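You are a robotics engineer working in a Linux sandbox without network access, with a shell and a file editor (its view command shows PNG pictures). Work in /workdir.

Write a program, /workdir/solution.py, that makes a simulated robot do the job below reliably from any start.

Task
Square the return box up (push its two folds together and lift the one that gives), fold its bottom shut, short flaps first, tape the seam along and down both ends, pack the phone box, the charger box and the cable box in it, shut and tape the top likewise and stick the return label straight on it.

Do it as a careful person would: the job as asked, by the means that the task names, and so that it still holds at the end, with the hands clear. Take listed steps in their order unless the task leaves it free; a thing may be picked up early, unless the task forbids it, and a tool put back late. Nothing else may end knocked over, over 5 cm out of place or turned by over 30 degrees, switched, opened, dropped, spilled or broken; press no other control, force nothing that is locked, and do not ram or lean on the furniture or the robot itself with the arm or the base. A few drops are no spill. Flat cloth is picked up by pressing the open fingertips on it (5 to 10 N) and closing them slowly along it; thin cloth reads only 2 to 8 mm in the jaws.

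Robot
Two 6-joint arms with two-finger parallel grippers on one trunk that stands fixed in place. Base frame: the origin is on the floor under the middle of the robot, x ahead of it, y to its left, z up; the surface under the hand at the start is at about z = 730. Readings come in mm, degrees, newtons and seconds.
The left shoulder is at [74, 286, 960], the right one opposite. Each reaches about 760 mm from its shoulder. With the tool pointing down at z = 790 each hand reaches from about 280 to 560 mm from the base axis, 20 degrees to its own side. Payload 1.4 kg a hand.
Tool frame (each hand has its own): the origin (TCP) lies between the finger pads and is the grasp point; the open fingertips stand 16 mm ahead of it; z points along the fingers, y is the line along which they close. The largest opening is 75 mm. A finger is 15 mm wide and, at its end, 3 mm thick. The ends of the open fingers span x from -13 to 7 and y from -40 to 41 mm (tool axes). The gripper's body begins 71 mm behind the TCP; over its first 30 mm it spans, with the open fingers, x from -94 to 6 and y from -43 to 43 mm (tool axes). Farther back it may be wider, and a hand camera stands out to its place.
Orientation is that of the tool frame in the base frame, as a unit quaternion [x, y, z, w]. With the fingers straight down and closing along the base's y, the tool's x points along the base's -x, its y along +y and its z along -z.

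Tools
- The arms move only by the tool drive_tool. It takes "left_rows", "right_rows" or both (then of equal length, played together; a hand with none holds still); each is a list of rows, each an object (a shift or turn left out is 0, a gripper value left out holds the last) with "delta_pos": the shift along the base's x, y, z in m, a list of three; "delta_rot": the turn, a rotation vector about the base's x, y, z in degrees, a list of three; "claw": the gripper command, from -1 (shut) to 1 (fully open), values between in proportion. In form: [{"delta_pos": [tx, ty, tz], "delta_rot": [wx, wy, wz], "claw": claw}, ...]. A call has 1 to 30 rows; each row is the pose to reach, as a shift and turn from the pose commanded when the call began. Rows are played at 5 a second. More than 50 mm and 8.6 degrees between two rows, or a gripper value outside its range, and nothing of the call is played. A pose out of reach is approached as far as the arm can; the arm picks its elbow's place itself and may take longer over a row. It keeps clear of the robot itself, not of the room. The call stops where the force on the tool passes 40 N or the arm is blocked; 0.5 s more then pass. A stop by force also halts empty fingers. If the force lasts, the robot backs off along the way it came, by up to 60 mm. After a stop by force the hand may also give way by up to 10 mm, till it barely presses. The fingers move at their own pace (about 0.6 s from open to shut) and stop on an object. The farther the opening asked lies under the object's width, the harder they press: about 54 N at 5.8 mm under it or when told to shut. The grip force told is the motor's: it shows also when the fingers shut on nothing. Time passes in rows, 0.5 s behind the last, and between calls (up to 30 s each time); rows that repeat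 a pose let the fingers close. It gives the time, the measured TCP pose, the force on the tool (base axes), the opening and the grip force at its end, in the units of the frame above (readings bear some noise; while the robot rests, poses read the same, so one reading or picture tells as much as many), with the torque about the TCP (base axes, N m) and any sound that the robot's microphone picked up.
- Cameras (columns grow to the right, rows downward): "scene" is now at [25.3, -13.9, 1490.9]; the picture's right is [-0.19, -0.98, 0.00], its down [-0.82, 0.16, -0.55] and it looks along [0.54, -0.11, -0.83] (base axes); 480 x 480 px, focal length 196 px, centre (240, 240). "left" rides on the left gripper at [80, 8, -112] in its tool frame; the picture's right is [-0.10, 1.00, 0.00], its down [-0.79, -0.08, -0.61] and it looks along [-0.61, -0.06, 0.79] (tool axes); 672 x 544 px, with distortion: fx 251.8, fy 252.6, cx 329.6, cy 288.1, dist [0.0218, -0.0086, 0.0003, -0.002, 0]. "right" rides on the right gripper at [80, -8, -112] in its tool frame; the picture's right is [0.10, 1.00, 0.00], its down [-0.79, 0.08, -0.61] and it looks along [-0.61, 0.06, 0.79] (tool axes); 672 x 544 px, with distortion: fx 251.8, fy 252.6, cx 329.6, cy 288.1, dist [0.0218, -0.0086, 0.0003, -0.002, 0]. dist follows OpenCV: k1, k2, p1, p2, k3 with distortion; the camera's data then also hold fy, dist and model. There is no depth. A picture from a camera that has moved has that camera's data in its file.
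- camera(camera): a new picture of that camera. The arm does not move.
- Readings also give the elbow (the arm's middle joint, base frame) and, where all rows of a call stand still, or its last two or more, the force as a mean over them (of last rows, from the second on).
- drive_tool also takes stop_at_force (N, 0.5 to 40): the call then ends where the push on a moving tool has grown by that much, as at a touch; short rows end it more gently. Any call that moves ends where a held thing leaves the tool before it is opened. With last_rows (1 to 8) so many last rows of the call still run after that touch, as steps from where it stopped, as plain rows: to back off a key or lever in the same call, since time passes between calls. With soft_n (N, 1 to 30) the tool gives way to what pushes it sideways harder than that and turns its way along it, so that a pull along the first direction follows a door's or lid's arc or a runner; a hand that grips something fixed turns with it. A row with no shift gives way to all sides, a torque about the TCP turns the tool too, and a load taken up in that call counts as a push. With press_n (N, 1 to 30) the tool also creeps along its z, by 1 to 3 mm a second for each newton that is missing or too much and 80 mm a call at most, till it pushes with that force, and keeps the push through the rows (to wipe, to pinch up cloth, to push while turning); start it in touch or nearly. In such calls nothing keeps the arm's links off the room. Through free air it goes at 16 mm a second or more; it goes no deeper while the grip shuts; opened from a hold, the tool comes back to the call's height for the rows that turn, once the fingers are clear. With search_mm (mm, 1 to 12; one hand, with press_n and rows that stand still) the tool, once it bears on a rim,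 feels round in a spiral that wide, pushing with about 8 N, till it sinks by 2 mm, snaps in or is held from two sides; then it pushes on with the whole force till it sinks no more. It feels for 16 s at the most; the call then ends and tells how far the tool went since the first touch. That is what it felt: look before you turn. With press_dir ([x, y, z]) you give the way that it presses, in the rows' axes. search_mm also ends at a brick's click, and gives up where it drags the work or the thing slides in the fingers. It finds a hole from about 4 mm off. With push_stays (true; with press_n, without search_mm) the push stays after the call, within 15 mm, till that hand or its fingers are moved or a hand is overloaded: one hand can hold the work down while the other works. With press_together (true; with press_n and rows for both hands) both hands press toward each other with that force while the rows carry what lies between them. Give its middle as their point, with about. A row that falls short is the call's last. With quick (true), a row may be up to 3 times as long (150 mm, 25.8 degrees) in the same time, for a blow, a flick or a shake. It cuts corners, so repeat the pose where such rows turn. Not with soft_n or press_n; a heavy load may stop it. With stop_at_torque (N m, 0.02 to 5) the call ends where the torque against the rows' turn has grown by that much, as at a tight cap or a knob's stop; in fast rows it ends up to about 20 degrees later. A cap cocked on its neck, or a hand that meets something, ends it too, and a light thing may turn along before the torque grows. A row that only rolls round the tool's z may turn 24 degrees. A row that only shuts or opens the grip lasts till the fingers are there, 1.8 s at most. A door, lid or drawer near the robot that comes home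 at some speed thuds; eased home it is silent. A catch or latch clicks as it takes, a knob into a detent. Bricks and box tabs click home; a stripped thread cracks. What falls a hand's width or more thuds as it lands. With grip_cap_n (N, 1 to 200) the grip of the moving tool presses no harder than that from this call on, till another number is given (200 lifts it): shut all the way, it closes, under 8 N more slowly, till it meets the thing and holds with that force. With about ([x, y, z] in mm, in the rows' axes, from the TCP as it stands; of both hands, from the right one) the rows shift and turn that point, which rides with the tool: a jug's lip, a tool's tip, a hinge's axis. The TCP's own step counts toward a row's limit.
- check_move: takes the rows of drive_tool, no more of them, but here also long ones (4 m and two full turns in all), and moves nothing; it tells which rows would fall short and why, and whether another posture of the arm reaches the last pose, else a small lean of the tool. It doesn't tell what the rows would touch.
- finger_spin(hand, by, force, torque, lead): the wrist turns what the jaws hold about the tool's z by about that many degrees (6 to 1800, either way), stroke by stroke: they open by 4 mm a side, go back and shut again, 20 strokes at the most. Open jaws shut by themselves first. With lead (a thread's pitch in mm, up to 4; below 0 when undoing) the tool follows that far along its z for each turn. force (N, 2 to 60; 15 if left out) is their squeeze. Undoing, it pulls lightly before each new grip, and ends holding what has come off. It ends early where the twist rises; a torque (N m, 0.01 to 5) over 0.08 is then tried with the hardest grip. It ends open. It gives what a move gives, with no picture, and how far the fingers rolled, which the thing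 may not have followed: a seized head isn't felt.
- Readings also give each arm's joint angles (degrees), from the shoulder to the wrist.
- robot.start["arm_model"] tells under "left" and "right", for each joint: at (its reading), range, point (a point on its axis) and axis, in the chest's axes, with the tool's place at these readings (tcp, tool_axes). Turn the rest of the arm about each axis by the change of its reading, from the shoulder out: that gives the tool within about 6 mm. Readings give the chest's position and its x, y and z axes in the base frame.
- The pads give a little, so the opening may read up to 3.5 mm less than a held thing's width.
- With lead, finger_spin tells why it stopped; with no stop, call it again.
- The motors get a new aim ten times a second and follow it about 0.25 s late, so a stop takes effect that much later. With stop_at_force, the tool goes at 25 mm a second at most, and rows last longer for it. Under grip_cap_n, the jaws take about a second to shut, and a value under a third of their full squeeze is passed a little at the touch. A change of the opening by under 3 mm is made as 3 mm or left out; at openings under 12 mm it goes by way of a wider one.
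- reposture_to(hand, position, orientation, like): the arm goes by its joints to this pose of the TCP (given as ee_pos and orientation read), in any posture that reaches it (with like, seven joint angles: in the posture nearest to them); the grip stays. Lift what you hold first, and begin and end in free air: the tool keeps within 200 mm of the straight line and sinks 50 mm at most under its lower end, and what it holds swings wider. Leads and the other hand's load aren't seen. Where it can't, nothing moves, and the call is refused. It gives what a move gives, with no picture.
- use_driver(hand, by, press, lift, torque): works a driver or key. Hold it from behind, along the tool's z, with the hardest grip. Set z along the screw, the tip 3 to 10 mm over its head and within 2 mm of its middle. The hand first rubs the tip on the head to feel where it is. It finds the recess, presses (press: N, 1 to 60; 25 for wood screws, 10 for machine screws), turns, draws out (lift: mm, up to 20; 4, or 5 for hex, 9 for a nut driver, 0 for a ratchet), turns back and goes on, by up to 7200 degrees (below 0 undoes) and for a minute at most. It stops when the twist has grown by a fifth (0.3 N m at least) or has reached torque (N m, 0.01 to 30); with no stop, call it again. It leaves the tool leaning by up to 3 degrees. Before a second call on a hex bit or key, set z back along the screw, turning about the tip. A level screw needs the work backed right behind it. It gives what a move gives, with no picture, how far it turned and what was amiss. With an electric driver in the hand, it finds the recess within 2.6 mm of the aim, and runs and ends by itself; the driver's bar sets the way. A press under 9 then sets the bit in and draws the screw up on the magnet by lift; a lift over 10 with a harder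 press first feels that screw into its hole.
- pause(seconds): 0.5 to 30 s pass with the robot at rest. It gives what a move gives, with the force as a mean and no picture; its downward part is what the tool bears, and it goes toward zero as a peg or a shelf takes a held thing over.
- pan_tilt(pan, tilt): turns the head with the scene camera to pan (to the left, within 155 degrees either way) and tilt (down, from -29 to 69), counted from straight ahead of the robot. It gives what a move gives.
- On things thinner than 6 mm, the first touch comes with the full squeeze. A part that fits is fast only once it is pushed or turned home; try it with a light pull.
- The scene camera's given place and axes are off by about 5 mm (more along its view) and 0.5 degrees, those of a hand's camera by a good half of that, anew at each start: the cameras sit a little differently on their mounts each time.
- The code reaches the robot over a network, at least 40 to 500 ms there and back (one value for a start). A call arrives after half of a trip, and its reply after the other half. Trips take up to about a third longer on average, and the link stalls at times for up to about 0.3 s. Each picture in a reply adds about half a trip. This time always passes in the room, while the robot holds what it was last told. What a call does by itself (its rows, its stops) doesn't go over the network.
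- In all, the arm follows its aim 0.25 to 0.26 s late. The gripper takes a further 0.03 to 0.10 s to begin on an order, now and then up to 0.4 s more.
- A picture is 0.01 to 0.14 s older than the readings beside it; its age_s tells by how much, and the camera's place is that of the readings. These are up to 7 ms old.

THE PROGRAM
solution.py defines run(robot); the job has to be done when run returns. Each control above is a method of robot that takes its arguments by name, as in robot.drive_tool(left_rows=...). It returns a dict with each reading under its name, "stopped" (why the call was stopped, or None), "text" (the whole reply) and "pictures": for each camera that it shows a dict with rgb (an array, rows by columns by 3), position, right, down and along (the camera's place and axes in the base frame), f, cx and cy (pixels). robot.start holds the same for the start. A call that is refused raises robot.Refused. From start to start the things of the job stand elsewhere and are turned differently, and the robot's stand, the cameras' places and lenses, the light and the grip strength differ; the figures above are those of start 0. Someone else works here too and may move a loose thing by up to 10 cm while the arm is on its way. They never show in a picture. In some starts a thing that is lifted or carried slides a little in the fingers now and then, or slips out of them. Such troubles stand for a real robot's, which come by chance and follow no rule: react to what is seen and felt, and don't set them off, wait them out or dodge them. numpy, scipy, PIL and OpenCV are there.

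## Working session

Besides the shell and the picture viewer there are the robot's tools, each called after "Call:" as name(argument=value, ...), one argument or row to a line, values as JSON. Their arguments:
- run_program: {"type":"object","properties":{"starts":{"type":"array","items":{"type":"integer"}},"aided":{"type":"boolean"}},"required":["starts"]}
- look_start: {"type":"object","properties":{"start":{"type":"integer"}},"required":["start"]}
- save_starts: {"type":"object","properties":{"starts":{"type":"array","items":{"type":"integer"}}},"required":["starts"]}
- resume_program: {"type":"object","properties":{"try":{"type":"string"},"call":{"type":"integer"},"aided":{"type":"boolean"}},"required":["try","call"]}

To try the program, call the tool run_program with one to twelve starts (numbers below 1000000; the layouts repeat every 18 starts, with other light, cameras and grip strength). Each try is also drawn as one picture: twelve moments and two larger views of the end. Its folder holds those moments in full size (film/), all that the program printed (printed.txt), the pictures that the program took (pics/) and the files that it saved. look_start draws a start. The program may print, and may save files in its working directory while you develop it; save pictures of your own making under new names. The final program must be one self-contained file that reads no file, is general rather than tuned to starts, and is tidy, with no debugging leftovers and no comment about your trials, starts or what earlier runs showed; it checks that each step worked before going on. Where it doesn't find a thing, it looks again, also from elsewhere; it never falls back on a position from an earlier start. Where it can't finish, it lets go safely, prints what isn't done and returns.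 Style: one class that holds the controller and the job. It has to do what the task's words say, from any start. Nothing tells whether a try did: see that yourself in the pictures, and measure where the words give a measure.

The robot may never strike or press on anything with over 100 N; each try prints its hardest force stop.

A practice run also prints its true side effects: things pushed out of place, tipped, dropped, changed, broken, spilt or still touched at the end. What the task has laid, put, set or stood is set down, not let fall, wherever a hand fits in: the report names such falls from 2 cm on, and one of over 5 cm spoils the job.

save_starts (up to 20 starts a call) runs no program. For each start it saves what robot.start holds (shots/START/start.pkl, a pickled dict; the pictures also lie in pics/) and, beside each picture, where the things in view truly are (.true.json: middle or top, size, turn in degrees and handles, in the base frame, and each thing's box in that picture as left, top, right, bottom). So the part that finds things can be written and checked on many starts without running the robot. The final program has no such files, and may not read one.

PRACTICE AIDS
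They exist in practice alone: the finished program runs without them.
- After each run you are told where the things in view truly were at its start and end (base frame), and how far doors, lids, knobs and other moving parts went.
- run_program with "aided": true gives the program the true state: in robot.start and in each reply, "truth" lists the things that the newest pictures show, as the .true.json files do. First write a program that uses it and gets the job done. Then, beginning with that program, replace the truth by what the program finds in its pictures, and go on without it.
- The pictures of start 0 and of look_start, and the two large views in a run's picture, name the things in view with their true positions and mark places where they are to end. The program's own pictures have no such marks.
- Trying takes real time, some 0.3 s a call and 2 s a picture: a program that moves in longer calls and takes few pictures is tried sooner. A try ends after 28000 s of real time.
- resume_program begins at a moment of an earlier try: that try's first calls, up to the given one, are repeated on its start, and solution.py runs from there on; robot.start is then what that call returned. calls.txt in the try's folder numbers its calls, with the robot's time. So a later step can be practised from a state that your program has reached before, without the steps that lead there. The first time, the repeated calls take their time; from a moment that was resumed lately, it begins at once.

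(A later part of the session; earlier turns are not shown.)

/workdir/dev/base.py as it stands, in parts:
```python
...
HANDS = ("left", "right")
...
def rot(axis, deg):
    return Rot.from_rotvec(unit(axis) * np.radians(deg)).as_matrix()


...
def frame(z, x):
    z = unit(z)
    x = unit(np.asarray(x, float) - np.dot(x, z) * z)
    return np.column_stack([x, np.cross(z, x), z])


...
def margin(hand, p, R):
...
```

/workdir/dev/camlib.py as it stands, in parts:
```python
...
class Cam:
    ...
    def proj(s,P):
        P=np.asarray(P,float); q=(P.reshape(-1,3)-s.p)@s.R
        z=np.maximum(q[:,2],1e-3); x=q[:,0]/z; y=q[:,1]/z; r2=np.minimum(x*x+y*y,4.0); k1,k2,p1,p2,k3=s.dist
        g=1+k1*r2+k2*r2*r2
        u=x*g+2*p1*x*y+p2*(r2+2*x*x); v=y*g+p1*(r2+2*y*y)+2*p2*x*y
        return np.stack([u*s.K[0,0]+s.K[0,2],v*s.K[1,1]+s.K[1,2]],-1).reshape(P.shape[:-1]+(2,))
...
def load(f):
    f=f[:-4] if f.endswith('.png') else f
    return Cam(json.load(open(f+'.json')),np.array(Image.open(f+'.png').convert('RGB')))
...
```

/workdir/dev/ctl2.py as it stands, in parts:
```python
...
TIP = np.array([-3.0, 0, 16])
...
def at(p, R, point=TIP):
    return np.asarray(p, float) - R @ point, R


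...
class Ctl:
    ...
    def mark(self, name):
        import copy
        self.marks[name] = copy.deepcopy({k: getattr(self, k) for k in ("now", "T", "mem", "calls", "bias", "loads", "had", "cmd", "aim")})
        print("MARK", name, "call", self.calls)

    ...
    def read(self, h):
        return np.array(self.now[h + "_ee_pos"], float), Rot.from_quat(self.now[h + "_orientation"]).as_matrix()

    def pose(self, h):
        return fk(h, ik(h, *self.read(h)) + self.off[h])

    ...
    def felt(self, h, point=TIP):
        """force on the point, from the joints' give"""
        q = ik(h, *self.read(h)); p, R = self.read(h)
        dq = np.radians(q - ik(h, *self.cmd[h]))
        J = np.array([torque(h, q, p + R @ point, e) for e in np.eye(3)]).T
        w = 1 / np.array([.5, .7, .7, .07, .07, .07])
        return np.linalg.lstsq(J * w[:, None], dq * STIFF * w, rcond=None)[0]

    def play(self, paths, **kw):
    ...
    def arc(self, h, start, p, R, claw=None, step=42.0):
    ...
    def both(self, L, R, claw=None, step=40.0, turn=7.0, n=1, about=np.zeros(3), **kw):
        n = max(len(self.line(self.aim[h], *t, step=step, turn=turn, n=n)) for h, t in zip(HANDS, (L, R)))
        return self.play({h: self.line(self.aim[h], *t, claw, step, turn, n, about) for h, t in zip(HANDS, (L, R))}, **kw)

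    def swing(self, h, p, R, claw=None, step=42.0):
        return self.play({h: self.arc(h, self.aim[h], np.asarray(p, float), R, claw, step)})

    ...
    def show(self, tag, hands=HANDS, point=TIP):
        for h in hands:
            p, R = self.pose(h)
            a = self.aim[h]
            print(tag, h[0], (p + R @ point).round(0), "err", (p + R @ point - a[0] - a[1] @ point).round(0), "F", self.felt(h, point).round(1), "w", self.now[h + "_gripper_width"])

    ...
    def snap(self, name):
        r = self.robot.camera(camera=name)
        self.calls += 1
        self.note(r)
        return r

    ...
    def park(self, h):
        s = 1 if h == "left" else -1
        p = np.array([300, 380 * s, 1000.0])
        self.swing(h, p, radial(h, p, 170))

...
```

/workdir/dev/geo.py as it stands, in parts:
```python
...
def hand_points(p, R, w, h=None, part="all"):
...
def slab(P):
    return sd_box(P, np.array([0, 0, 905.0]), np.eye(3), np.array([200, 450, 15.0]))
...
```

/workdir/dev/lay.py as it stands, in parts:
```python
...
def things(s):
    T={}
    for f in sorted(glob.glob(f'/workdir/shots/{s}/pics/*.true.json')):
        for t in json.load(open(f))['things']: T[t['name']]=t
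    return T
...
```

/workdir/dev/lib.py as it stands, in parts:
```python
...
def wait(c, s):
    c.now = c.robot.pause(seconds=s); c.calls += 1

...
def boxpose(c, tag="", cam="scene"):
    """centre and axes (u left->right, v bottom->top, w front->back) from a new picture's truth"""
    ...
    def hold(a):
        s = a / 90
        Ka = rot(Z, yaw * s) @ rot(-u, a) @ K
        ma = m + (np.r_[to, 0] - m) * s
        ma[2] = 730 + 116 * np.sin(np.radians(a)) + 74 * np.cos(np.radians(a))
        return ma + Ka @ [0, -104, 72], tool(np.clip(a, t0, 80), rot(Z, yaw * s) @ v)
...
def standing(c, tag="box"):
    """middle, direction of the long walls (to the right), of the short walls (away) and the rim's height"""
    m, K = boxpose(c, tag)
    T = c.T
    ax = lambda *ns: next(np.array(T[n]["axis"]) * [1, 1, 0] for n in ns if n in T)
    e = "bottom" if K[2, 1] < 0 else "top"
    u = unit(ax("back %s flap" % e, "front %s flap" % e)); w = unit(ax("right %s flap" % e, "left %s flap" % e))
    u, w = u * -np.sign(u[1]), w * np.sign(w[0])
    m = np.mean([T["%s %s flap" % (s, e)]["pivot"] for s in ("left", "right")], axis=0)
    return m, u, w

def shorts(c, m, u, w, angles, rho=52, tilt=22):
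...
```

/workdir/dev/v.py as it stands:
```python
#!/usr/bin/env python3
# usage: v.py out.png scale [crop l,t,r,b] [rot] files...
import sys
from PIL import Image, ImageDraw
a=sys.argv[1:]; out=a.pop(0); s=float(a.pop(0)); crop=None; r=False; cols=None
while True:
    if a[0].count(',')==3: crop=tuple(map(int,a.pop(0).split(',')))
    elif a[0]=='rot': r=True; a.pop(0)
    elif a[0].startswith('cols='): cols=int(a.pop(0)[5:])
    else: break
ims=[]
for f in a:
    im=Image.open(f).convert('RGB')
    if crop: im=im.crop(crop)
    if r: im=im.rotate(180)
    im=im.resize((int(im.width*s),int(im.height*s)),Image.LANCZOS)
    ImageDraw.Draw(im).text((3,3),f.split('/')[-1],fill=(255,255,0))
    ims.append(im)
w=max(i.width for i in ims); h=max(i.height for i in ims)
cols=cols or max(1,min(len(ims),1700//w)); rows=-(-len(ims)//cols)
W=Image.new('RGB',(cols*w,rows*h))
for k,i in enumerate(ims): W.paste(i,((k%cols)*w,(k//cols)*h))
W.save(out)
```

View /workdir/runs/036_start7/film.png

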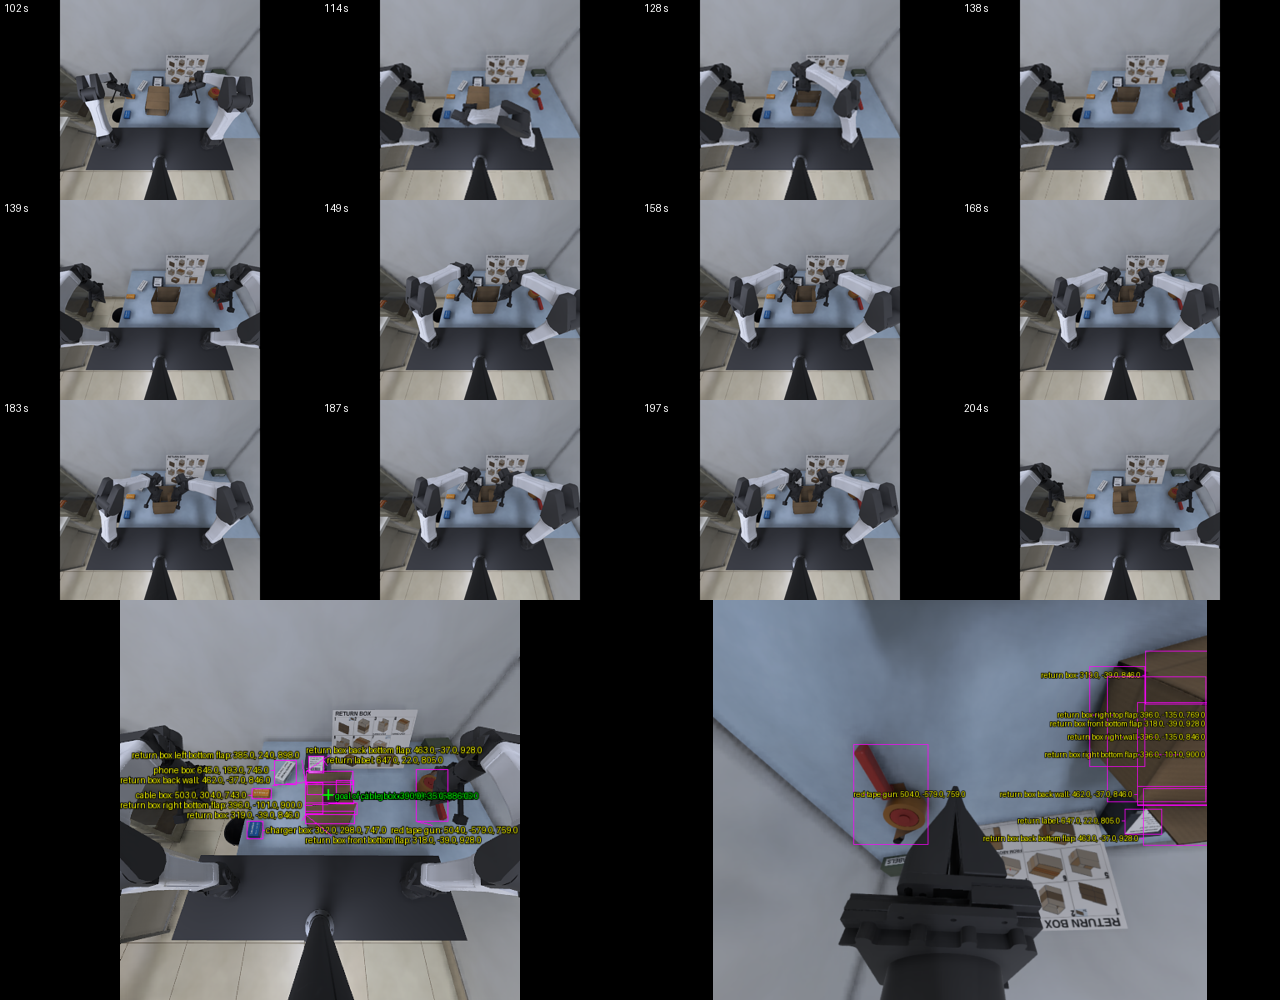

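```bash
cd /workdir/runs; ls ../tmp | head -50; ../dev/v.py ../tmp/a.png 1.0 cols=2 008_start7/pics/018_left.png 008_start7/pics/036_left.png 010_start7/pics/017_left.png 010_start7/pics/028_left.png; grep -v "^\[" 008_start7/printed.txt | head -40; python3 - <<'E'
import pickle
m=pickle.load(open('/workdir/runs/036_start7/marks.pkl','rb'))['shorts']
for k,v in m['T'].items():
    if 'gun' in k or 'inside' in k or 'goal' in k or 'tape' in k or k=='back bottom flap': print(v)
print(list(m['T']))
E
```

```text
a.png
b.png
camfit.pkl
fit.txt
fit6.png
fit7.png
grip.pkl
log.pkl
marks.pkl
hang roller [ 525.2 -246.1  826.6] lean 16.4 side -3.4 F [ 3.7 -2.1 -3.1] [-0.04, 0.18, -0.02] dq [-0.   1.2  0.6  0.8  4.1  0.3]
hang roller [ 538.9 -230.3  849.7] lean 19.8 side 0.1 F [ 0.   0.6 -5.1] [0.01, 0.18, -0.03] dq [-0.1  1.9  0.8  1.1  4.2  0.5]
hold t=24.4 l p [ 458. -151.  760.] err [  8.  -10.6  24.7] [-2.9 -2.6  0. ] F [-3.8  4.6  5.6] T [0.03, 0.05, -0.03] w 0.0 39.2
near roller [ 540.1 -230.1  773.9] lean 20.1 side -0.1 F [-1.   0.5 -3.8] [0.0, 0.19, 0.03] dq [-0.1  0.3  2.2 -0.5  4.1  1. ]
z760 roller [ 543.1 -231.5  761. ] lean 20.3 side -0.1 F [ 0.1  0.3 -2.2] [0.0, 0.27, -0.04] dq [-0.2  0.6  1.3 -0.1  4.   1. ]
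z752 roller [ 548.3 -228.9  761. ] lean 21.4 side 0.3 F [ 0.2 -0.6 -1.3] [-0.13, 0.15, 0.0] dq [-0.1  0.1  0.8 -0.   3.4  0.9]
z746 roller [ 551.6 -226.8  760.8] lean 22.3 side 0.9 F [-3.2  0.7 -1.1] [-0.18, 0.1, -0.03] dq [-0.2 -0.4  1.  -0.4  2.6  0.9]
z740 roller [ 555.1 -223.   760.7] lean 22.9 side 1.5 F [ 0.9 -0.7  1. ] [-0.19, 0.11, -0.05] dq [-0.  -0.6  0.5 -0.1  1.9  0.9]
x525 roller [ 547.7 -219.3  760.9] lean 24.4 side 2.3 F [ 4.3 -2.1  0.4] [-0.14, -0.02, -0.02] dq [ 0.1 -0.1  0.4 -1.5  0.9  0.4]
x510 roller [ 533.7 -218.9  761.1] lean 24.4 side 2.5 F [ 3.9 -1.4  0.3] [-0.07, -0.02, 0.0] dq [ 0.1  0.2 -0.1 -1.   0.7  0.1]
x495 roller [ 518.7 -218.4  760.9] lean 24.4 side 2.5 F [ 3.8 -2.8  0.8] [-0.13, -0.06, 0.01] dq [ 0.2  0.1  0.1 -1.1  0.7  0.2]
x480 roller [ 505.4 -219.1  760.9] lean 24.5 side 2.5 F [ 3.2 -1.2 -0.2] [-0.1, -0.02, -0.03] dq [ 0.2  0.5 -0.6 -0.5  0.7 -0.2]
x465 roller [ 490.7 -219.3  760.8] lean 24.5 side 2.5 F [ 2.3 -0.9 -0.8] [-0.05, -0.09, 0.04] dq [ 0.2  0.5 -0.7 -0.4  0.6 -0.3]
x450 roller [ 476.1 -219.2  760.9] lean 24.5 side 2.5 F [ 2.7 -1.   0.3] [-0.11, -0.04, 0.0] dq [ 0.2  0.5 -0.7 -0.3  0.6 -0.3]
x435 roller [ 462.8 -219.8  761.1] lean 24.8 side 2.4 F [ 2.3 -1.1  0.9] [-0.1, -0.07, -0.01] dq [ 0.2  0.5 -0.8 -0.4  0.6 -0.4]
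x420 roller [ 449.6 -221.   760.9] lean 25.0 side 2.4 F [ 3.2 -1.2  0.1] [-0.13, -0.1, 0.02] dq [ 0.1  0.6 -0.9 -0.6  0.5 -0.4]
x405 roller [ 436.3 -220.6  760.8] lean 25.4 side 2.4 F [ 2.1 -0.7  0.4] [-0.17, -0.13, -0.04] dq [ 0.2  0.6 -0.7 -1.   0.3 -0.5]
x390 roller [ 420.1 -219.   760.5] lean 25.2 side 2.7 F [ 1.9 -0.2 -1.4] [0.03, -0.1, 0.04] dq [ 0.3  0.7 -0.7 -0.6 -0.  -0.7]
lean10 roller [ 417.2 -215.7  760.8] lean 14.8 side 3.3 F [-3.9  2.1 -0.3] [-0.02, -0.06, 0.0] dq [ 0.  -0.4  0.4 -0.9 -0.6  0.3]
lean0 roller [ 416.3 -215.2  761.1] lean 4.3 side 3.5 F [-3.4  1.3  0.2] [-0.08, 0.1, 0.02] dq [-0.1 -0.7  0.1 -0.2 -0.6  0.4]
lean-10 roller [ 410.2 -212.9  761.3] lean -7.5 side 3.9 F [-5.4  1.5  1.4] [-0.16, 0.23, 0.0] dq [-0.1 -0.6 -0.   0.8 -0.5  1.4]
out of reach right [ 475.3  -227.73  917.31] [-11.58  55.64  64.33  90.79  40.11  72.22]
Traceback (most recent call last):
  File "solution.py", line 274, in run
    c.go("right", c.aim["right"][0] + [0, 0, 60], step=15); tell("up")
    ~~~~^^^^^^^^^^^^^^^^^^^^^^^^^^^^^^^^^^^^^^^^^^^^^^^^^^
  File "solution.py", line 199, in go
    return self.play({h: self.line(self.aim[h], p, R, claw, step, turn, n, about)}, **kw)
           ~~~~~~~~~^^^^^^^^^^^^^^^^^^^^^^^^^^^^^^^^^^^^^^^^^^^^^^^^^^^^^^^^^^^^^^^^^^^^^
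  File "solution.py", line 142, in play
    raise RuntimeError("out of reach %s %s %s" % (h, p, q))
RuntimeError: out of reach right [ 454.14 -227.73  971.02] [-12.36  43.3   73.09  89.46  39.26  70.12]
{'name': 'return box inside', 'top': [390.0, -35.0, 886.0], 'size': [178.0, 128.0], 'yaw': -86.0}
{'name': 'return box back bottom flap', 'centre': [463.0, -37.0, 928.0], 'handles': [[466.0, -68.0, 955.0]], 'moves': 'turns', 'axis': [0.06, -1.0, 0.0], 'pivot': [462.0, -37.0, 892.0], 'now': -1.6, 'shut_open': [90.0, 0.0]}
{'name': 'red tape gun', 'centre': [504.0, -579.0, 759.0], 'size': [307.0, 125.0, 58.0], 'yaw': -5.0, 'tilt': 0, 'foot_top_z': [730.0, 788.0], 'handles': [[410.0, -587.0, 759.0]]}
['return box', 'phone box', 'inside', 'charger box', 'cable box', 'return label', 'front bottom flap', 'left bottom flap', 'back bottom flap', 'left wall', 'back wall', 'left top flap', 'front top flap', 'back top flap', 'label feeder', 'red tape gun', 'box leaflet', 'right bottom flap', 'right wall', 'right top flap']
```

View /workdir/tmp/a.png

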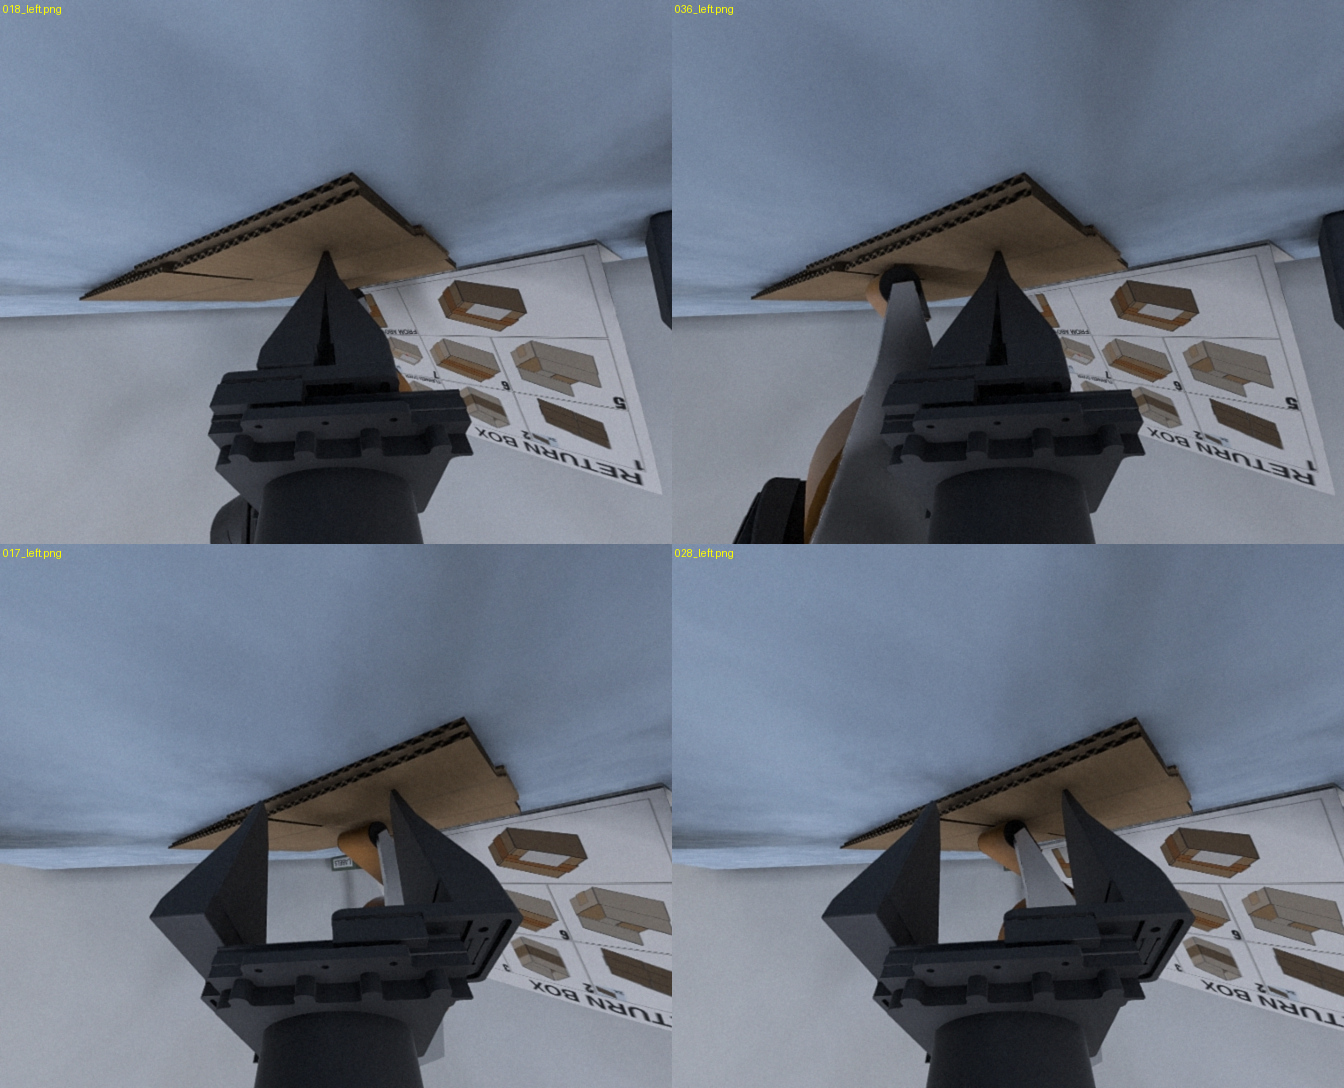

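```bash
cd /workdir/runs; ls 001*/pics 002*/pics 003*/pics 004*/pics 006*/pics 2>/dev/null | grep -v json | tr '\n' ' '; ls -d 00*; python3 - <<'E'
import sys; sys.path.insert(0,'/workdir/dev')
from camlib import *
import glob
best=[]
for f in glob.glob('/workdir/runs/00*/pics/*_right.png')+glob.glob('/workdir/shots/*/pics/*_right.png'):
    try: c=load(f)
    except Exception as e: continue
    import re,lay
    s=int(re.search(r'(start|shots/)(\d+)',f).group(2))
    T=lay.things(s)
    g=T.get('red tape gun',dict(centre=[504,-579,759]))
    uv=c.proj(np.array(g['centre'],float)); d=np.linalg.norm(c.p-g['centre'])
    if 80<uv[0]<600 and 40<uv[1]<300: best.append((round(d),f,uv.round()))
for b in sorted(best)[:10]: print(b)
E
```

```text
002_start6/pics: 000_left.png 000_right.png 000_scene.png  003_start6/pics: 000_left.png 000_right.png 000_scene.png 003_right.png 006_right.png 008_right.png 010_right.png 013_left.png 015_left.png 016_scene.png  004_start4/pics: 000_left.png 000_right.png 000_scene.png 003_right.png 009_right.png 012_right.png 014_right.png 017_left.png 020_left.png 021_scene.png  006_start7/pics: 000_left.png 000_right.png 000_scene.png 004_right.png 006_right.png 010_right.png 013_scene.png 017_left.png 022_left.png 002_start6
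003_start6
004_start4
005_start6
005_start7
006_start7
007_start7
008_start7
009_start7
(209, '/workdir/runs/004_start4/pics/012_right.png', array([452., 169.]))
(212, '/workdir/runs/004_start4/pics/009_right.png', array([175., 148.]))
(217, '/workdir/runs/004_start4/pics/014_right.png', array([324., 208.]))
(240, '/workdir/runs/003_start6/pics/010_right.png', array([253., 200.]))
(261, '/workdir/runs/006_start7/pics/010_right.png', array([332., 203.]))
(425, '/workdir/runs/004_start4/pics/000_right.png', array([139., 253.]))
(425, '/workdir/shots/4/pics/000_right.png', array([139., 253.]))
(430, '/workdir/shots/17/pics/000_right.png', array([ 92., 218.]))
(520, '/workdir/shots/0/pics/000_right.png', array([ 97., 294.]))
(533, '/workdir/shots/5/pics/000_right.png', array([106., 287.]))
```

```bash
cd /workdir/runs; ../dev/v.py ../tmp/a.png 1.2 0,0,672,340 cols=2 004_start4/pics/012_right.png 004_start4/pics/009_right.png 004_start4/pics/014_right.png 006_start7/pics/010_right.png 006_start7/pics/017_left.png 006_start7/pics/022_left.png;  ../dev/v.py ../tmp/b.png 1.2 rot cols=2 003_start6/pics/003_right.png 003_start6/pics/006_right.png
```

```text
(no output)
```

View /workdir/tmp/a.png

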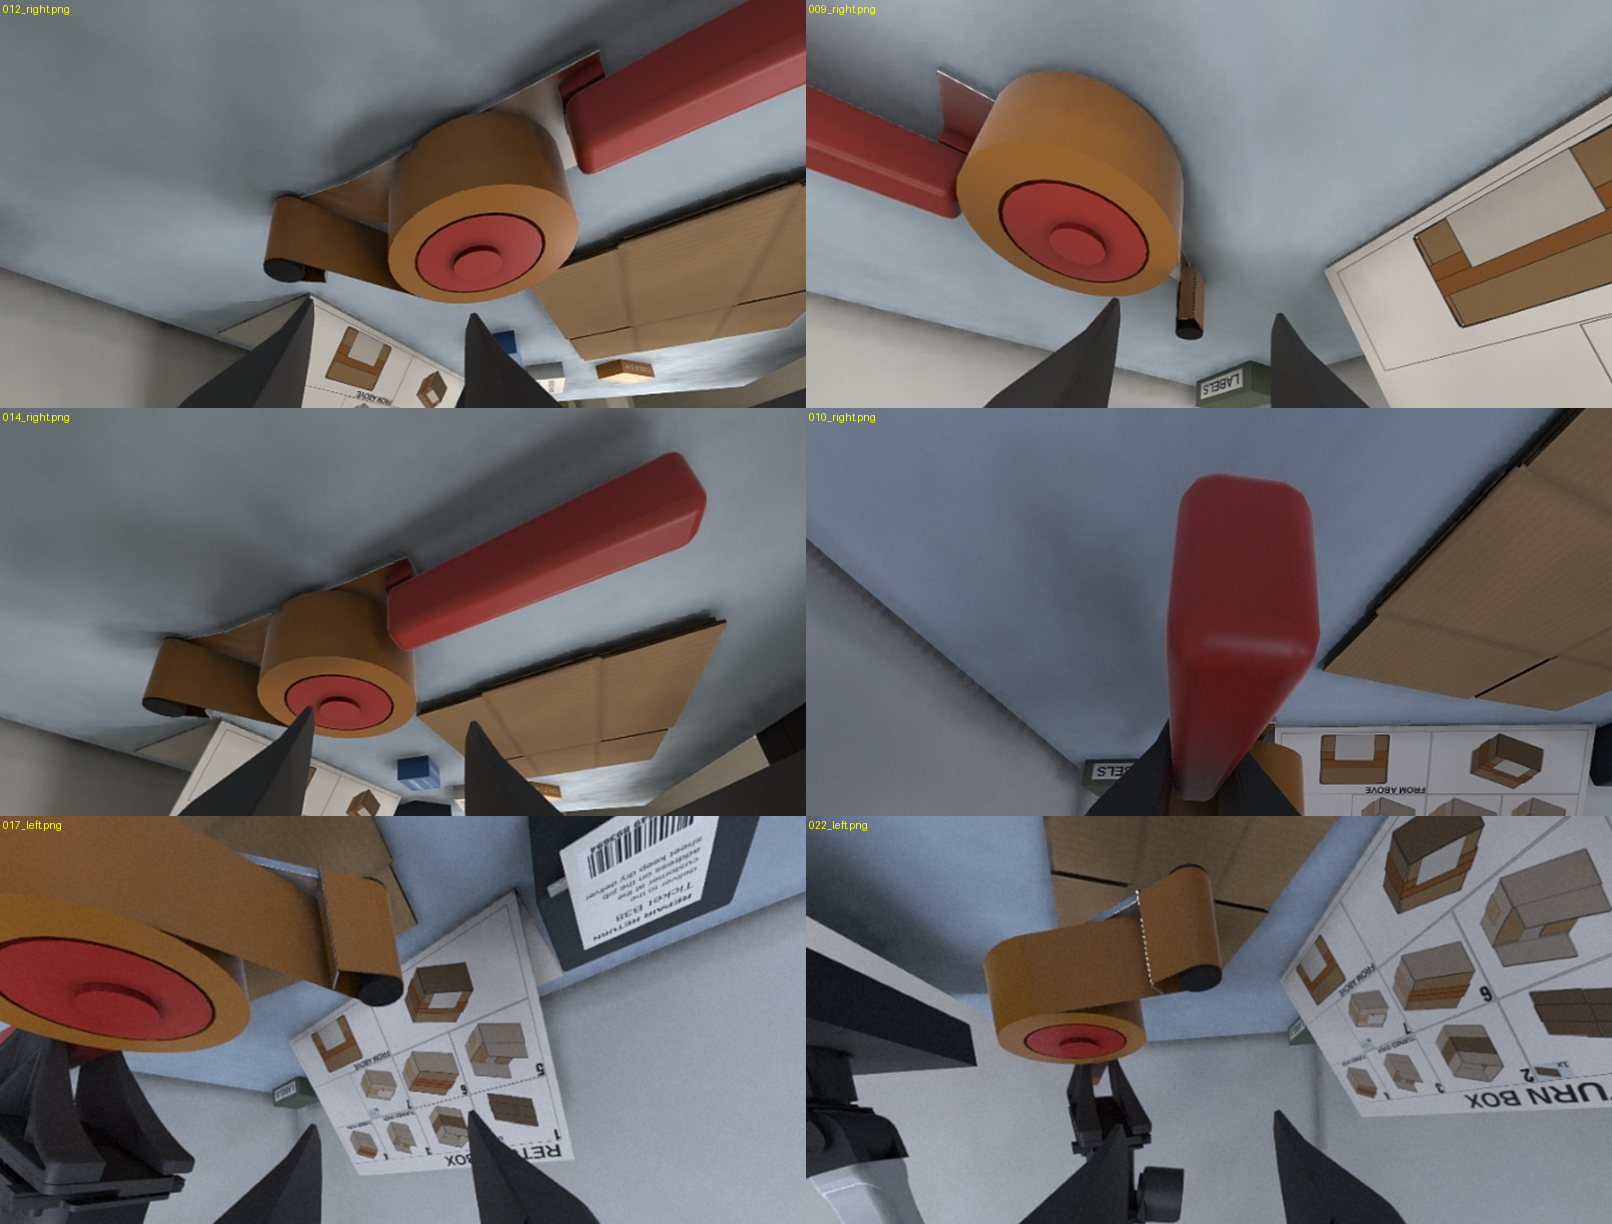

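View /workdir/tmp/b.png

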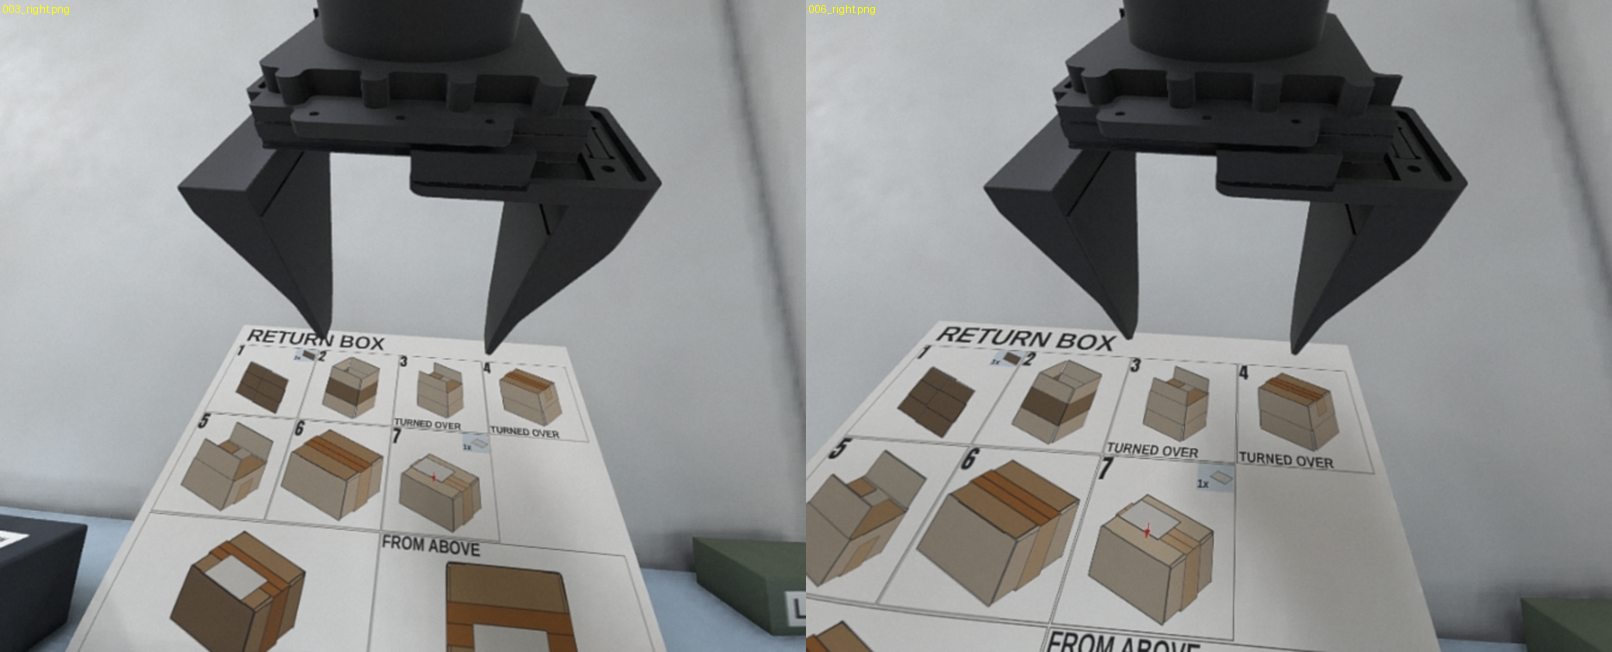

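```bash
cd /workdir/dev; cat > t1.py <<'E'
from geo import *
def flipped(t): return frame(-Z, X) @ rot(Y, t)
def default(t): return frame(-Z, -X) @ rot(Y, -t)
print(flipped(20)[:,2], default(20)[:,2])
for t in (10,20,30):
  print('t',t)
  for P in ((380,-480),(420,-500),(350,-420),(450,-450)):
    print(P,[ (yaw,int(min(margin('right',np.r_[P,z],rot(Z,yaw)@flipped(t)) for z in (753,830))),int(min(margin('right',np.r_[P,z],rot(Z,yaw)@default(20)) for z in (753,800)))) for yaw in (40,50,60,70,80,90,-90,-100,-110)])
grip=np.array([-45,-17,-6.]); rol=np.array([140.5,-49.5,0])
def gun(pos,th,az=90,t=20):
    d=np.array([np.cos(np.radians(az)),np.sin(np.radians(az)),0]); gz=np.cross(Z,d)
    gx=-(Z*np.cos(np.radians(th))+d*np.sin(np.radians(th)))
    G=np.column_stack([gx,np.cross(gz,gx),gz])
    return pos+G@(grip-rol),G@flipped(t)
for t in (10,20,30):
 for top in (896,829):
  for bx,by in ((400,-40),(400,-120),(440,-120),(440,-200)):
    out=[]
    for dy,dz,th in ((-110,-55,-60),(-110,-55,-30),(-110,0,-30),(0,13,0),(0,13,30),(110,0,60),(110,-55,60),(110,-55,90),(110,-55,30)):
        p,R=gun(np.array([bx,by+dy,top+dz]),th,t=t)
        out.append('%d/%d'%(margin('right',p,R),slab(hand_points(p,R,22,'right'))))
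    print(t,top,bx,by,*out)
E
python3 t1.py
```

```text
[ 0.34  0.   -0.94] [ 0.34  0.   -0.94]
t 10
(380, -480) [(40, 18, 47), (50, 28, 36), (60, 38, 26), (70, 36, 15), (80, 33, 5), (90, 30, -5), (-90, 9, 56), (-100, 19, 46), (-110, 30, 35)]
(420, -500) [(40, 16, 48), (50, 27, 37), (60, 34, 26), (70, 30, 16), (80, 26, 5), (90, 22, -4), (-90, 8, 51), (-100, 18, 46), (-110, 29, 35)]
(350, -420) [(40, 13, 46), (50, 23, 43), (60, 33, 32), (70, 43, 22), (80, 41, 11), (90, 38, 1), (-90, 18, 47), (-100, 28, 38), (-110, 38, 27)]
(450, -450) [(40, 8, 51), (50, 18, 45), (60, 29, 35), (70, 32, 24), (80, 28, 14), (90, 24, 3), (-90, 16, 47), (-100, 26, 37), (-110, 33, 26)]
t 20
(380, -480) [(40, 22, 47), (50, 33, 36), (60, 38, 26), (70, 32, 15), (80, 26, 5), (90, 21, -5), (-90, 12, 56), (-100, 23, 46), (-110, 34, 35)]
(420, -500) [(40, 20, 48), (50, 31, 37), (60, 32, 26), (70, 26, 16), (80, 19, 5), (90, 13, -4), (-90, 11, 51), (-100, 22, 46), (-110, 32, 35)]
(350, -420) [(40, 17, 46), (50, 28, 43), (60, 39, 32), (70, 41, 22), (80, 36, 11), (90, 32, 1), (-90, 23, 47), (-100, 34, 38), (-110, 44, 27)]
(450, -450) [(40, 11, 51), (50, 22, 45), (60, 32, 35), (70, 30, 24), (80, 23, 14), (90, 16, 3), (-90, 19, 47), (-100, 30, 37), (-110, 31, 26)]
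t 30
(380, -480) [(40, 26, 47), (50, 37, 36), (60, 35, 26), (70, 27, 15), (80, 19, 5), (90, 12, -5), (-90, 16, 56), (-100, 27, 46), (-110, 39, 35)]
(420, -500) [(40, 23, 48), (50, 35, 37), (60, 29, 26), (70, 20, 16), (80, 10, 5), (90, 1, -4), (-90, 13, 51), (-100, 25, 46), (-110, 37, 35)]
(350, -420) [(40, 22, 46), (50, 33, 43), (60, 44, 32), (70, 37, 22), (80, 31, 11), (90, 24, 1), (-90, 28, 47), (-100, 39, 38), (-110, 41, 27)]
(450, -450) [(40, 13, 51), (50, 25, 45), (60, 36, 35), (70, 27, 24), (80, 17, 14), (90, 7, 3), (-90, 23, 47), (-100, 34, 37), (-110, 29, 26)]
10 896 400 -40 -7/-6 12/45 22/41 38/50 22/48 -99/79 -99/55 -99/5 16/37
10 896 400 -120 3/-4 15/47 25/44 43/46 28/50 11/33 11/30 7/-32 20/45
10 896 440 -120 7/7 22/50 31/48 48/48 33/50 14/30 14/27 10/-25 24/44
10 896 440 -200 17/33 30/50 38/50 42/46 42/50 18/40 18/37 14/-1 30/48
10 829 400 -40 -32/-40 3/31 10/46 38/50 22/47 -99/44 -99/3 -99/59 16/34
10 829 400 -120 -16/-35 8/33 13/48 30/47 28/50 11/29 11/3 7/-50 20/42
10 829 440 -120 -9/-4 16/40 21/50 36/49 33/49 14/26 14/21 -99/79 24/41
10 829 440 -200 3/18 25/45 29/50 29/47 39/50 18/36 18/26 14/-20 30/46
20 896 400 -40 13/16 21/45 31/43 43/50 23/46 -99/81 -99/49 -99/20 17/28
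20 896 400 -120 24/25 25/47 35/46 54/47 27/50 -99/81 -99/49 -99/20 21/43
20 896 440 -120 28/38 32/50 41/48 58/49 31/49 -99/111 -99/88 -99/58 24/42
20 896 440 -200 24/43 41/50 44/50 54/47 39/50 13/36 13/34 4/2 29/48
20 829 400 -40 -9/-34 10/46 18/46 43/50 23/46 -99/46 -99/24 -99/65 19/29
20 829 400 -120 8/-22 16/46 23/48 40/48 27/50 -99/46 5/8 -99/65 21/41
20 829 440 -120 11/13 23/50 30/50 46/49 31/49 -99/86 10/9 -99/90 24/40
20 829 440 -200 24/36 33/49 39/50 39/48 39/50 13/34 13/30 4/-25 29/46
30 896 400 -40 21/41 30/46 41/45 49/50 19/40 -99/88 -99/50 -99/39 -99/85
30 896 400 -120 22/41 36/48 47/48 57/49 30/49 -99/88 -99/50 -99/39 26/38
30 896 440 -120 26/46 42/50 53/49 60/50 33/47 -99/115 -99/87 -99/79 28/35
30 896 440 -200 19/43 42/50 42/50 62/49 39/50 -99/115 8/18 -99/79 31/46
30 829 400 -40 16/-7 19/41 28/47 49/50 27/42 -99/45 -99/41 -99/77 -99/43
30 829 400 -120 22/16 26/41 34/49 51/49 30/49 -99/45 -99/41 -99/77 26/38
30 829 440 -120 26/40 33/50 40/50 57/50 33/48 -99/83 -99/81 -99/106 28/35
30 829 440 -200 19/37 42/49 42/50 50/49 39/50 12/19 12/18 -99/106 31/44
```

```bash
cd /workdir/dev; cat >> lib.py <<'E'

def flipped(t): return frame(-Z, X) @ rot(Y, t)
def default(t): return frame(-Z, -X) @ rot(Y, -t)
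GRIP, ROLLER, GCOM = np.array([-48, -17, -4.]), np.array([140.5, -49.5, 0]), np.array([10, -5, 0.])

def gunpose(c):
    t = c.T["red tape gun"]
    return np.array(t["centre"], float), rot(Z, t["yaw"])

def turngun(c, to, yaw, hold=default(20)):
    h = "right"
    g, G = gunpose(c)
    p, R = g + G @ GRIP, G @ hold
    c.swing(h, p + 90 * Z, R, 0.6)
    c.go(h, p, step=25)
    c.grip(h, -1, grip_cap_n=200)
    c.loads[h] = [(hold.T @ (GCOM - GRIP), -5.0 * Z)]
    c.go(h, p + 25 * Z, step=10, n=4)
    R = rot(Z, yaw) @ hold
    q = np.r_[to, p[2]]
    c.go(h, q + 25 * Z, R, turn=6)
    c.go(h, q + 2 * Z, step=10)
    c.loads[h] = []
    c.go(h, q, n=4)
    c.grip(h, 0.6)
    c.go(h, q + 110 * Z)

def takegun(c, t=15):
    h = "right"
    g, G = gunpose(c)
    p, R = g + G @ GRIP, G @ flipped(t)
    c.swing(h, p + 100 * Z, R, 0.6)
    c.go(h, p, step=25)
    c.grip(h, -1, grip_cap_n=200)
    p1, R1 = c.pose(h)
    c.mem["gun"] = R1.T @ (g - p1), R1.T @ G
    c.loads[h] = [(gpoint(c, GCOM), -5.0 * Z)]
    c.go(h, p + 200 * Z, step=20)

def gpoint(c, a):
    return c.mem["gun"][0] + c.mem["gun"][1] @ a

def gunat(c, pos, th, d=Y):
    gz = np.cross(Z, d)
    gx = -(Z * np.cos(np.radians(th)) + d * np.sin(np.radians(th)))
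    R = np.column_stack([gx, np.cross(gz, gx), gz]) @ c.mem["gun"][1].T
    return np.asarray(pos, float) - R @ gpoint(c, ROLLER), R

def gunshow(c, tag, d=Y):
    p, R = c.pose("right")
    G = R @ c.mem["gun"][1]
    print(tag, "roller", (p + R @ gpoint(c, ROLLER)).round(0), "th %.1f side %.1f" % (np.degrees(np.arctan2(-G[:, 0] @ d, -G[2, 0])), np.degrees(np.arcsin(G[2, 2]))),
          "F", (c.felt("right", gpoint(c, ROLLER))).round(1), "w", c.now["right_gripper_width"])

def guntruth(c):
    p, R = c.pose("right")
    t = c.T["red tape gun"]
    print("  gun off", (np.array(t["centre"]) - p - R @ gpoint(c, np.zeros(3))).round(0), "handle off", (np.array(t["handles"][0]) - p - R @ gpoint(c, np.array([-93, -16, 0.]))).round(0), [k for k in c.T if "tape" in k and "gun" not in k])

def longs(c, m, u, w, upto=88, rho=52):
    def hands(a, out=0):
        a = np.radians(a)
        P = []
        for h, s, k in (("left", -1, -1), ("right", 1, 1)):
            R = frame(-Z - 0.62 * s * u - 0.1 * k * w + 0.15 * w, s * u if h == "left" else -w)
            d, nn = -k * w * np.sin(a) + Z * np.cos(a), k * w * np.cos(a) + Z * np.sin(a)
            P.append(at(m + 4 * Z + k * 70 * w + 10 * s * u + rho * d + (6 + out) * nn, R))
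        return P
    L, R = hands(0, 25)
    c.play({"left": c.arc("left", c.aim["left"], L[0] + 60 * Z, L[1], -1), "right": c.arc("right", c.aim["right"], R[0] + 60 * Z, R[1], -1)})
    c.both(L, R)
    c.both(*hands(0, 3), step=10)
    rows = [hands(k) for k in np.arange(0, upto + .1, upto / 18)]
    c.play({h: [r[i] + (None,) for r in rows] for i, h in enumerate(HANDS)})
    c.show("longs"); boxpose(c, "longs")
    wait(c, 3)
    L, R = hands(upto)
    c.both((L[0] + 80 * Z - 20 * u, L[1]), (R[0] + 80 * Z + 20 * u, R[1]), step=20)

def holdpose(m, u, w, s=-60, dz=0, tilt=40):
    t = np.radians(tilt)
    return at(m + s * u + (8 + dz) * Z, frame(u * np.sin(t) - Z * np.cos(t), -u), np.array([3., 0, 16]))
E
cat > e19.py <<'E'

START, RESUME = 7, ("036_start7", "shorts")

def go(c, robot):
    turngun(c, (380, -520), 50)
    c.park("right")
    m, u, w = standing(c)
    print(c.T["red tape gun"])
    R = frame(u * .6 - Z * .8, -u)
    p = m - 97 * u; p[2] = 830
    c.swing("left", *at(p - 30 * u + 50 * Z, R), 1)
    c.go("left", *at(p - 10 * u, R))
    c.go("left", *at([415, -165 + 99, 830], frame(-Y * .6 - Z * .8, Y)), step=10)
    c.by("left", [0, 60, 30]); c.by("left", [0, 0, 150])
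    m, u, w = standing(c)
    c.mark("moved")
    longs(c, m, u, w)
    c.park("right")
    m, u, w = standing(c)
    c.go("left", *holdpose(m, u, w, dz=70), 1)
    c.go("left", *holdpose(m, u, w, dz=10), step=8); boxpose(c, "half")
    c.loads["left"] = [(TIP, 10 * Z)]
    c.go("left", *holdpose(m, u, w), 0.3, n=4); c.show("hold", ["left"])
    m, u, w = standing(c)
    c.snap("left")
    takegun(c)
    c.swing("right", *gunat(c, m + 150 * u + 60 * Z, -30, -u))
    gunshow(c, "ready", -u); boxpose(c); guntruth(c); c.snap("left")
    c.mark("ready")
E
./mk e19.py
```

```text
calls 15 ~~~~~~~~~~~~~~~~~~~~~~~~~~~~~~^^^
  File "/workdir/solution.py", line 326, in run
    go(c, robot)
    ~~^^^^^^^^^^
  File "/workdir/solution.py", line 702, in go
    longs(c, m, u, w)
    ~~~~~^^^^^^^^^^^^
  File "/workdir/solution.py", line 673, in longs
    c.play({"left": c.arc("left", c.aim["left"], L[0] + 60 * Z, L[1], -1), "right": c.arc("right", c.aim["right"], R[0] + 60 * Z, R[1], -1)})
                                                                                    ~~~~~^^^^^^^^^^^^^^^^^^^^^^^^^^^^^^^^^^^^^^^^^^^^^^^^^^
  File "/workdir/solution.py", line 263, in arc
    raise RuntimeError("out of reach %s %s" % (h, p))
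RuntimeError: out of reach right [ 488.92  -55.4  1017.56]
```

```bash
cd /workdir/dev; python3 - <<'E'
s=open('lib.py').read()
s=s.replace('''    m = np.mean([T["%s %s flap" % (s, e)]["pivot"] for s in ("left", "right")], axis=0)
''','''    m = np.mean([T["%s %s flap" % (s, e)]["pivot"] for s in ("left", "right")], axis=0)
    if type(c.robot).__name__ == "Fake" and "expect" in c.mem: return c.mem["expect"], -Y, X
''')
s=s.replace('''    t = c.T["red tape gun"]
    return np.array(t["centre"], float), rot(Z, t["yaw"])''','''    t = c.T["red tape gun"]
    if type(c.robot).__name__ == "Fake" and "gunexpect" in c.mem: return c.mem["gunexpect"]
    return np.array(t["centre"], float), rot(Z, t["yaw"])''')
s=s.replace('''    c.grip(h, 0.6)
    c.go(h, q + 110 * Z)''','''    c.grip(h, 0.6)
    c.mem["gunexpect"] = q - rot(Z, yaw) @ GRIP, rot(Z, yaw)
    c.go(h, q + 110 * Z)''')
open('lib.py','w').write(s)
s=open('e19.py').read()
s=s.replace('''    c.by("left", [0, 60, 30])''','''    c.mem["expect"] = np.array([415, -165, 888.])
    c.by("left", [0, 60, 30])''')
open('e19.py','w').write(s)
E
./mk e19.py
```

```text
calls 15 ~~~~~~~~~~~~~~~~~~~~~~~~~~~~~~^^^
  File "/workdir/solution.py", line 326, in run
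    go(c, robot)
    ~~^^^^^^^^^^
  File "/workdir/solution.py", line 706, in go
    longs(c, m, u, w)
    ~~~~~^^^^^^^^^^^^
  File "/workdir/solution.py", line 676, in longs
    c.play({"left": c.arc("left", c.aim["left"], L[0] + 60 * Z, L[1], -1), "right": c.arc("right", c.aim["right"], R[0] + 60 * Z, R[1], -1)})
                                                                                    ~~~~~^^^^^^^^^^^^^^^^^^^^^^^^^^^^^^^^^^^^^^^^^^^^^^^^^^
  File "/workdir/solution.py", line 263, in arc
    raise RuntimeError("out of reach %s %s" % (h, p))
RuntimeError: out of reach right [ 512.32 -183.36 1017.48]
```

```bash
cd /workdir/dev; cat > t2.py <<'E'
from geo import *
TIP=np.array([-3,0,16.])
at=lambda p,R:(p-R@TIP,R)
for bx,by in ((415,-165),(390,-165)):
 for h,s in (('right',1),('left',-1)):
  for k in (1,-1):
   print(bx,h,'far' if k>0 else 'near')
   for fw in (0,.15,.3,.5):
    out=[]
    for sd in (.3,.6,1.0,1.5):
      best=[]
      for nm,x in (('-X',-X),('out',-s*Y)):
        R=frame(-Z+s*sd*Y+fw*X,x)
        P=[np.array([bx+k*dx,by,z]) for dx,z in ((95,985),(80,944),(55,935),(20,900))]
        best.append('%d/%d'%(min(margin(h,*at(p,R)) for p in P),min(slab(hand_points(*at(p,R),0,h)) for p in P)))
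      out.append(','.join(best))
    print('  fw',fw,*['%-16s'%o for o in out])
E
python3 t2.py | head -20
```

```text
415 right far
  fw 0 -99/25,-99/36    -99/30,-6/32     -99/31,1/36      -10/21,3/36     
  fw 0.15 -99/37,7/39      4/33,14/42       9/34,17/42       10/32,18/42     
  fw 0.3 16/40,23/45      22/41,28/46      24/40,31/46      24/38,30/45     
  fw 0.5 35/46,40/48      39/46,40/49      41/44,35/48      33/42,30/48     
415 right near
  fw 0 13/45,14/48      18/45,18/48      20/45,20/48      20/43,20/48     
  fw 0.15 22/48,22/49      26/48,27/49      28/47,29/49      28/45,29/49     
  fw 0.3 29/49,30/49      34/49,35/48      36/48,37/47      31/47,30/48     
  fw 0.5 39/48,40/47      43/48,40/45      44/49,36/44      32/48,32/45     
415 left far
  fw 0 -99/162,-99/201  -99/154,-99/198  -99/26,-99/30    -99/24,-99/23   
  fw 0.15 -99/140,-99/188  -99/21,-99/21    -99/22,-99/28    -99/22,-99/30   
  fw 0.3 -99/118,-99/176  -99/29,-99/30    -99/22,-99/27    7/21,23/30      
  fw 0.5 -99/25,-99/158   -99/29,-99/28    3/23,14/28       28/30,37/35     
415 left near
  fw 0 -99/128,-99/132  15/24,11/24      46/33,48/36      48/35,52/39     
  fw 0.15 -99/24,-99/123   33/31,28/31      56/36,54/39      52/37,57/41     
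  fw 0.3 9/24,-99/27      40/35,36/35      54/39,60/40      51/39,63/42     
  fw 0.5 23/32,11/27      48/39,44/37      52/41,66/42      49/41,68/43     
```

```bash
cd /workdir/dev; python3 - <<'E'
s=open('lib.py').read()
s=s.replace('''R = frame(-Z - 0.62 * s * u - 0.1 * k * w + 0.15 * w, s * u if h == "left" else -w)''','''R = frame(-Z + 1.1 * u + 0.2 * w, -u) if h == "left" else frame(-Z - 0.8 * u + 0.3 * w, u)''')
s=s.replace('''L[0] + 60 * Z, L[1], -1), "right": c.arc("right", c.aim["right"], R[0] + 60 * Z''','''L[0] + 45 * Z, L[1], -1), "right": c.arc("right", c.aim["right"], R[0] + 45 * Z''')
s=s.replace('''frame(u * np.sin(t) - Z * np.cos(t), -u), np.array([3., 0, 16]))''','''frame(u * np.sin(t) - Z * np.cos(t), -u), np.array([3., 0, 16]))''').replace("dz=0, tilt=40)","dz=0, tilt=48)")
open('lib.py','w').write(s)
E
./mk e19.py
```

```text
calls 29 OK
```

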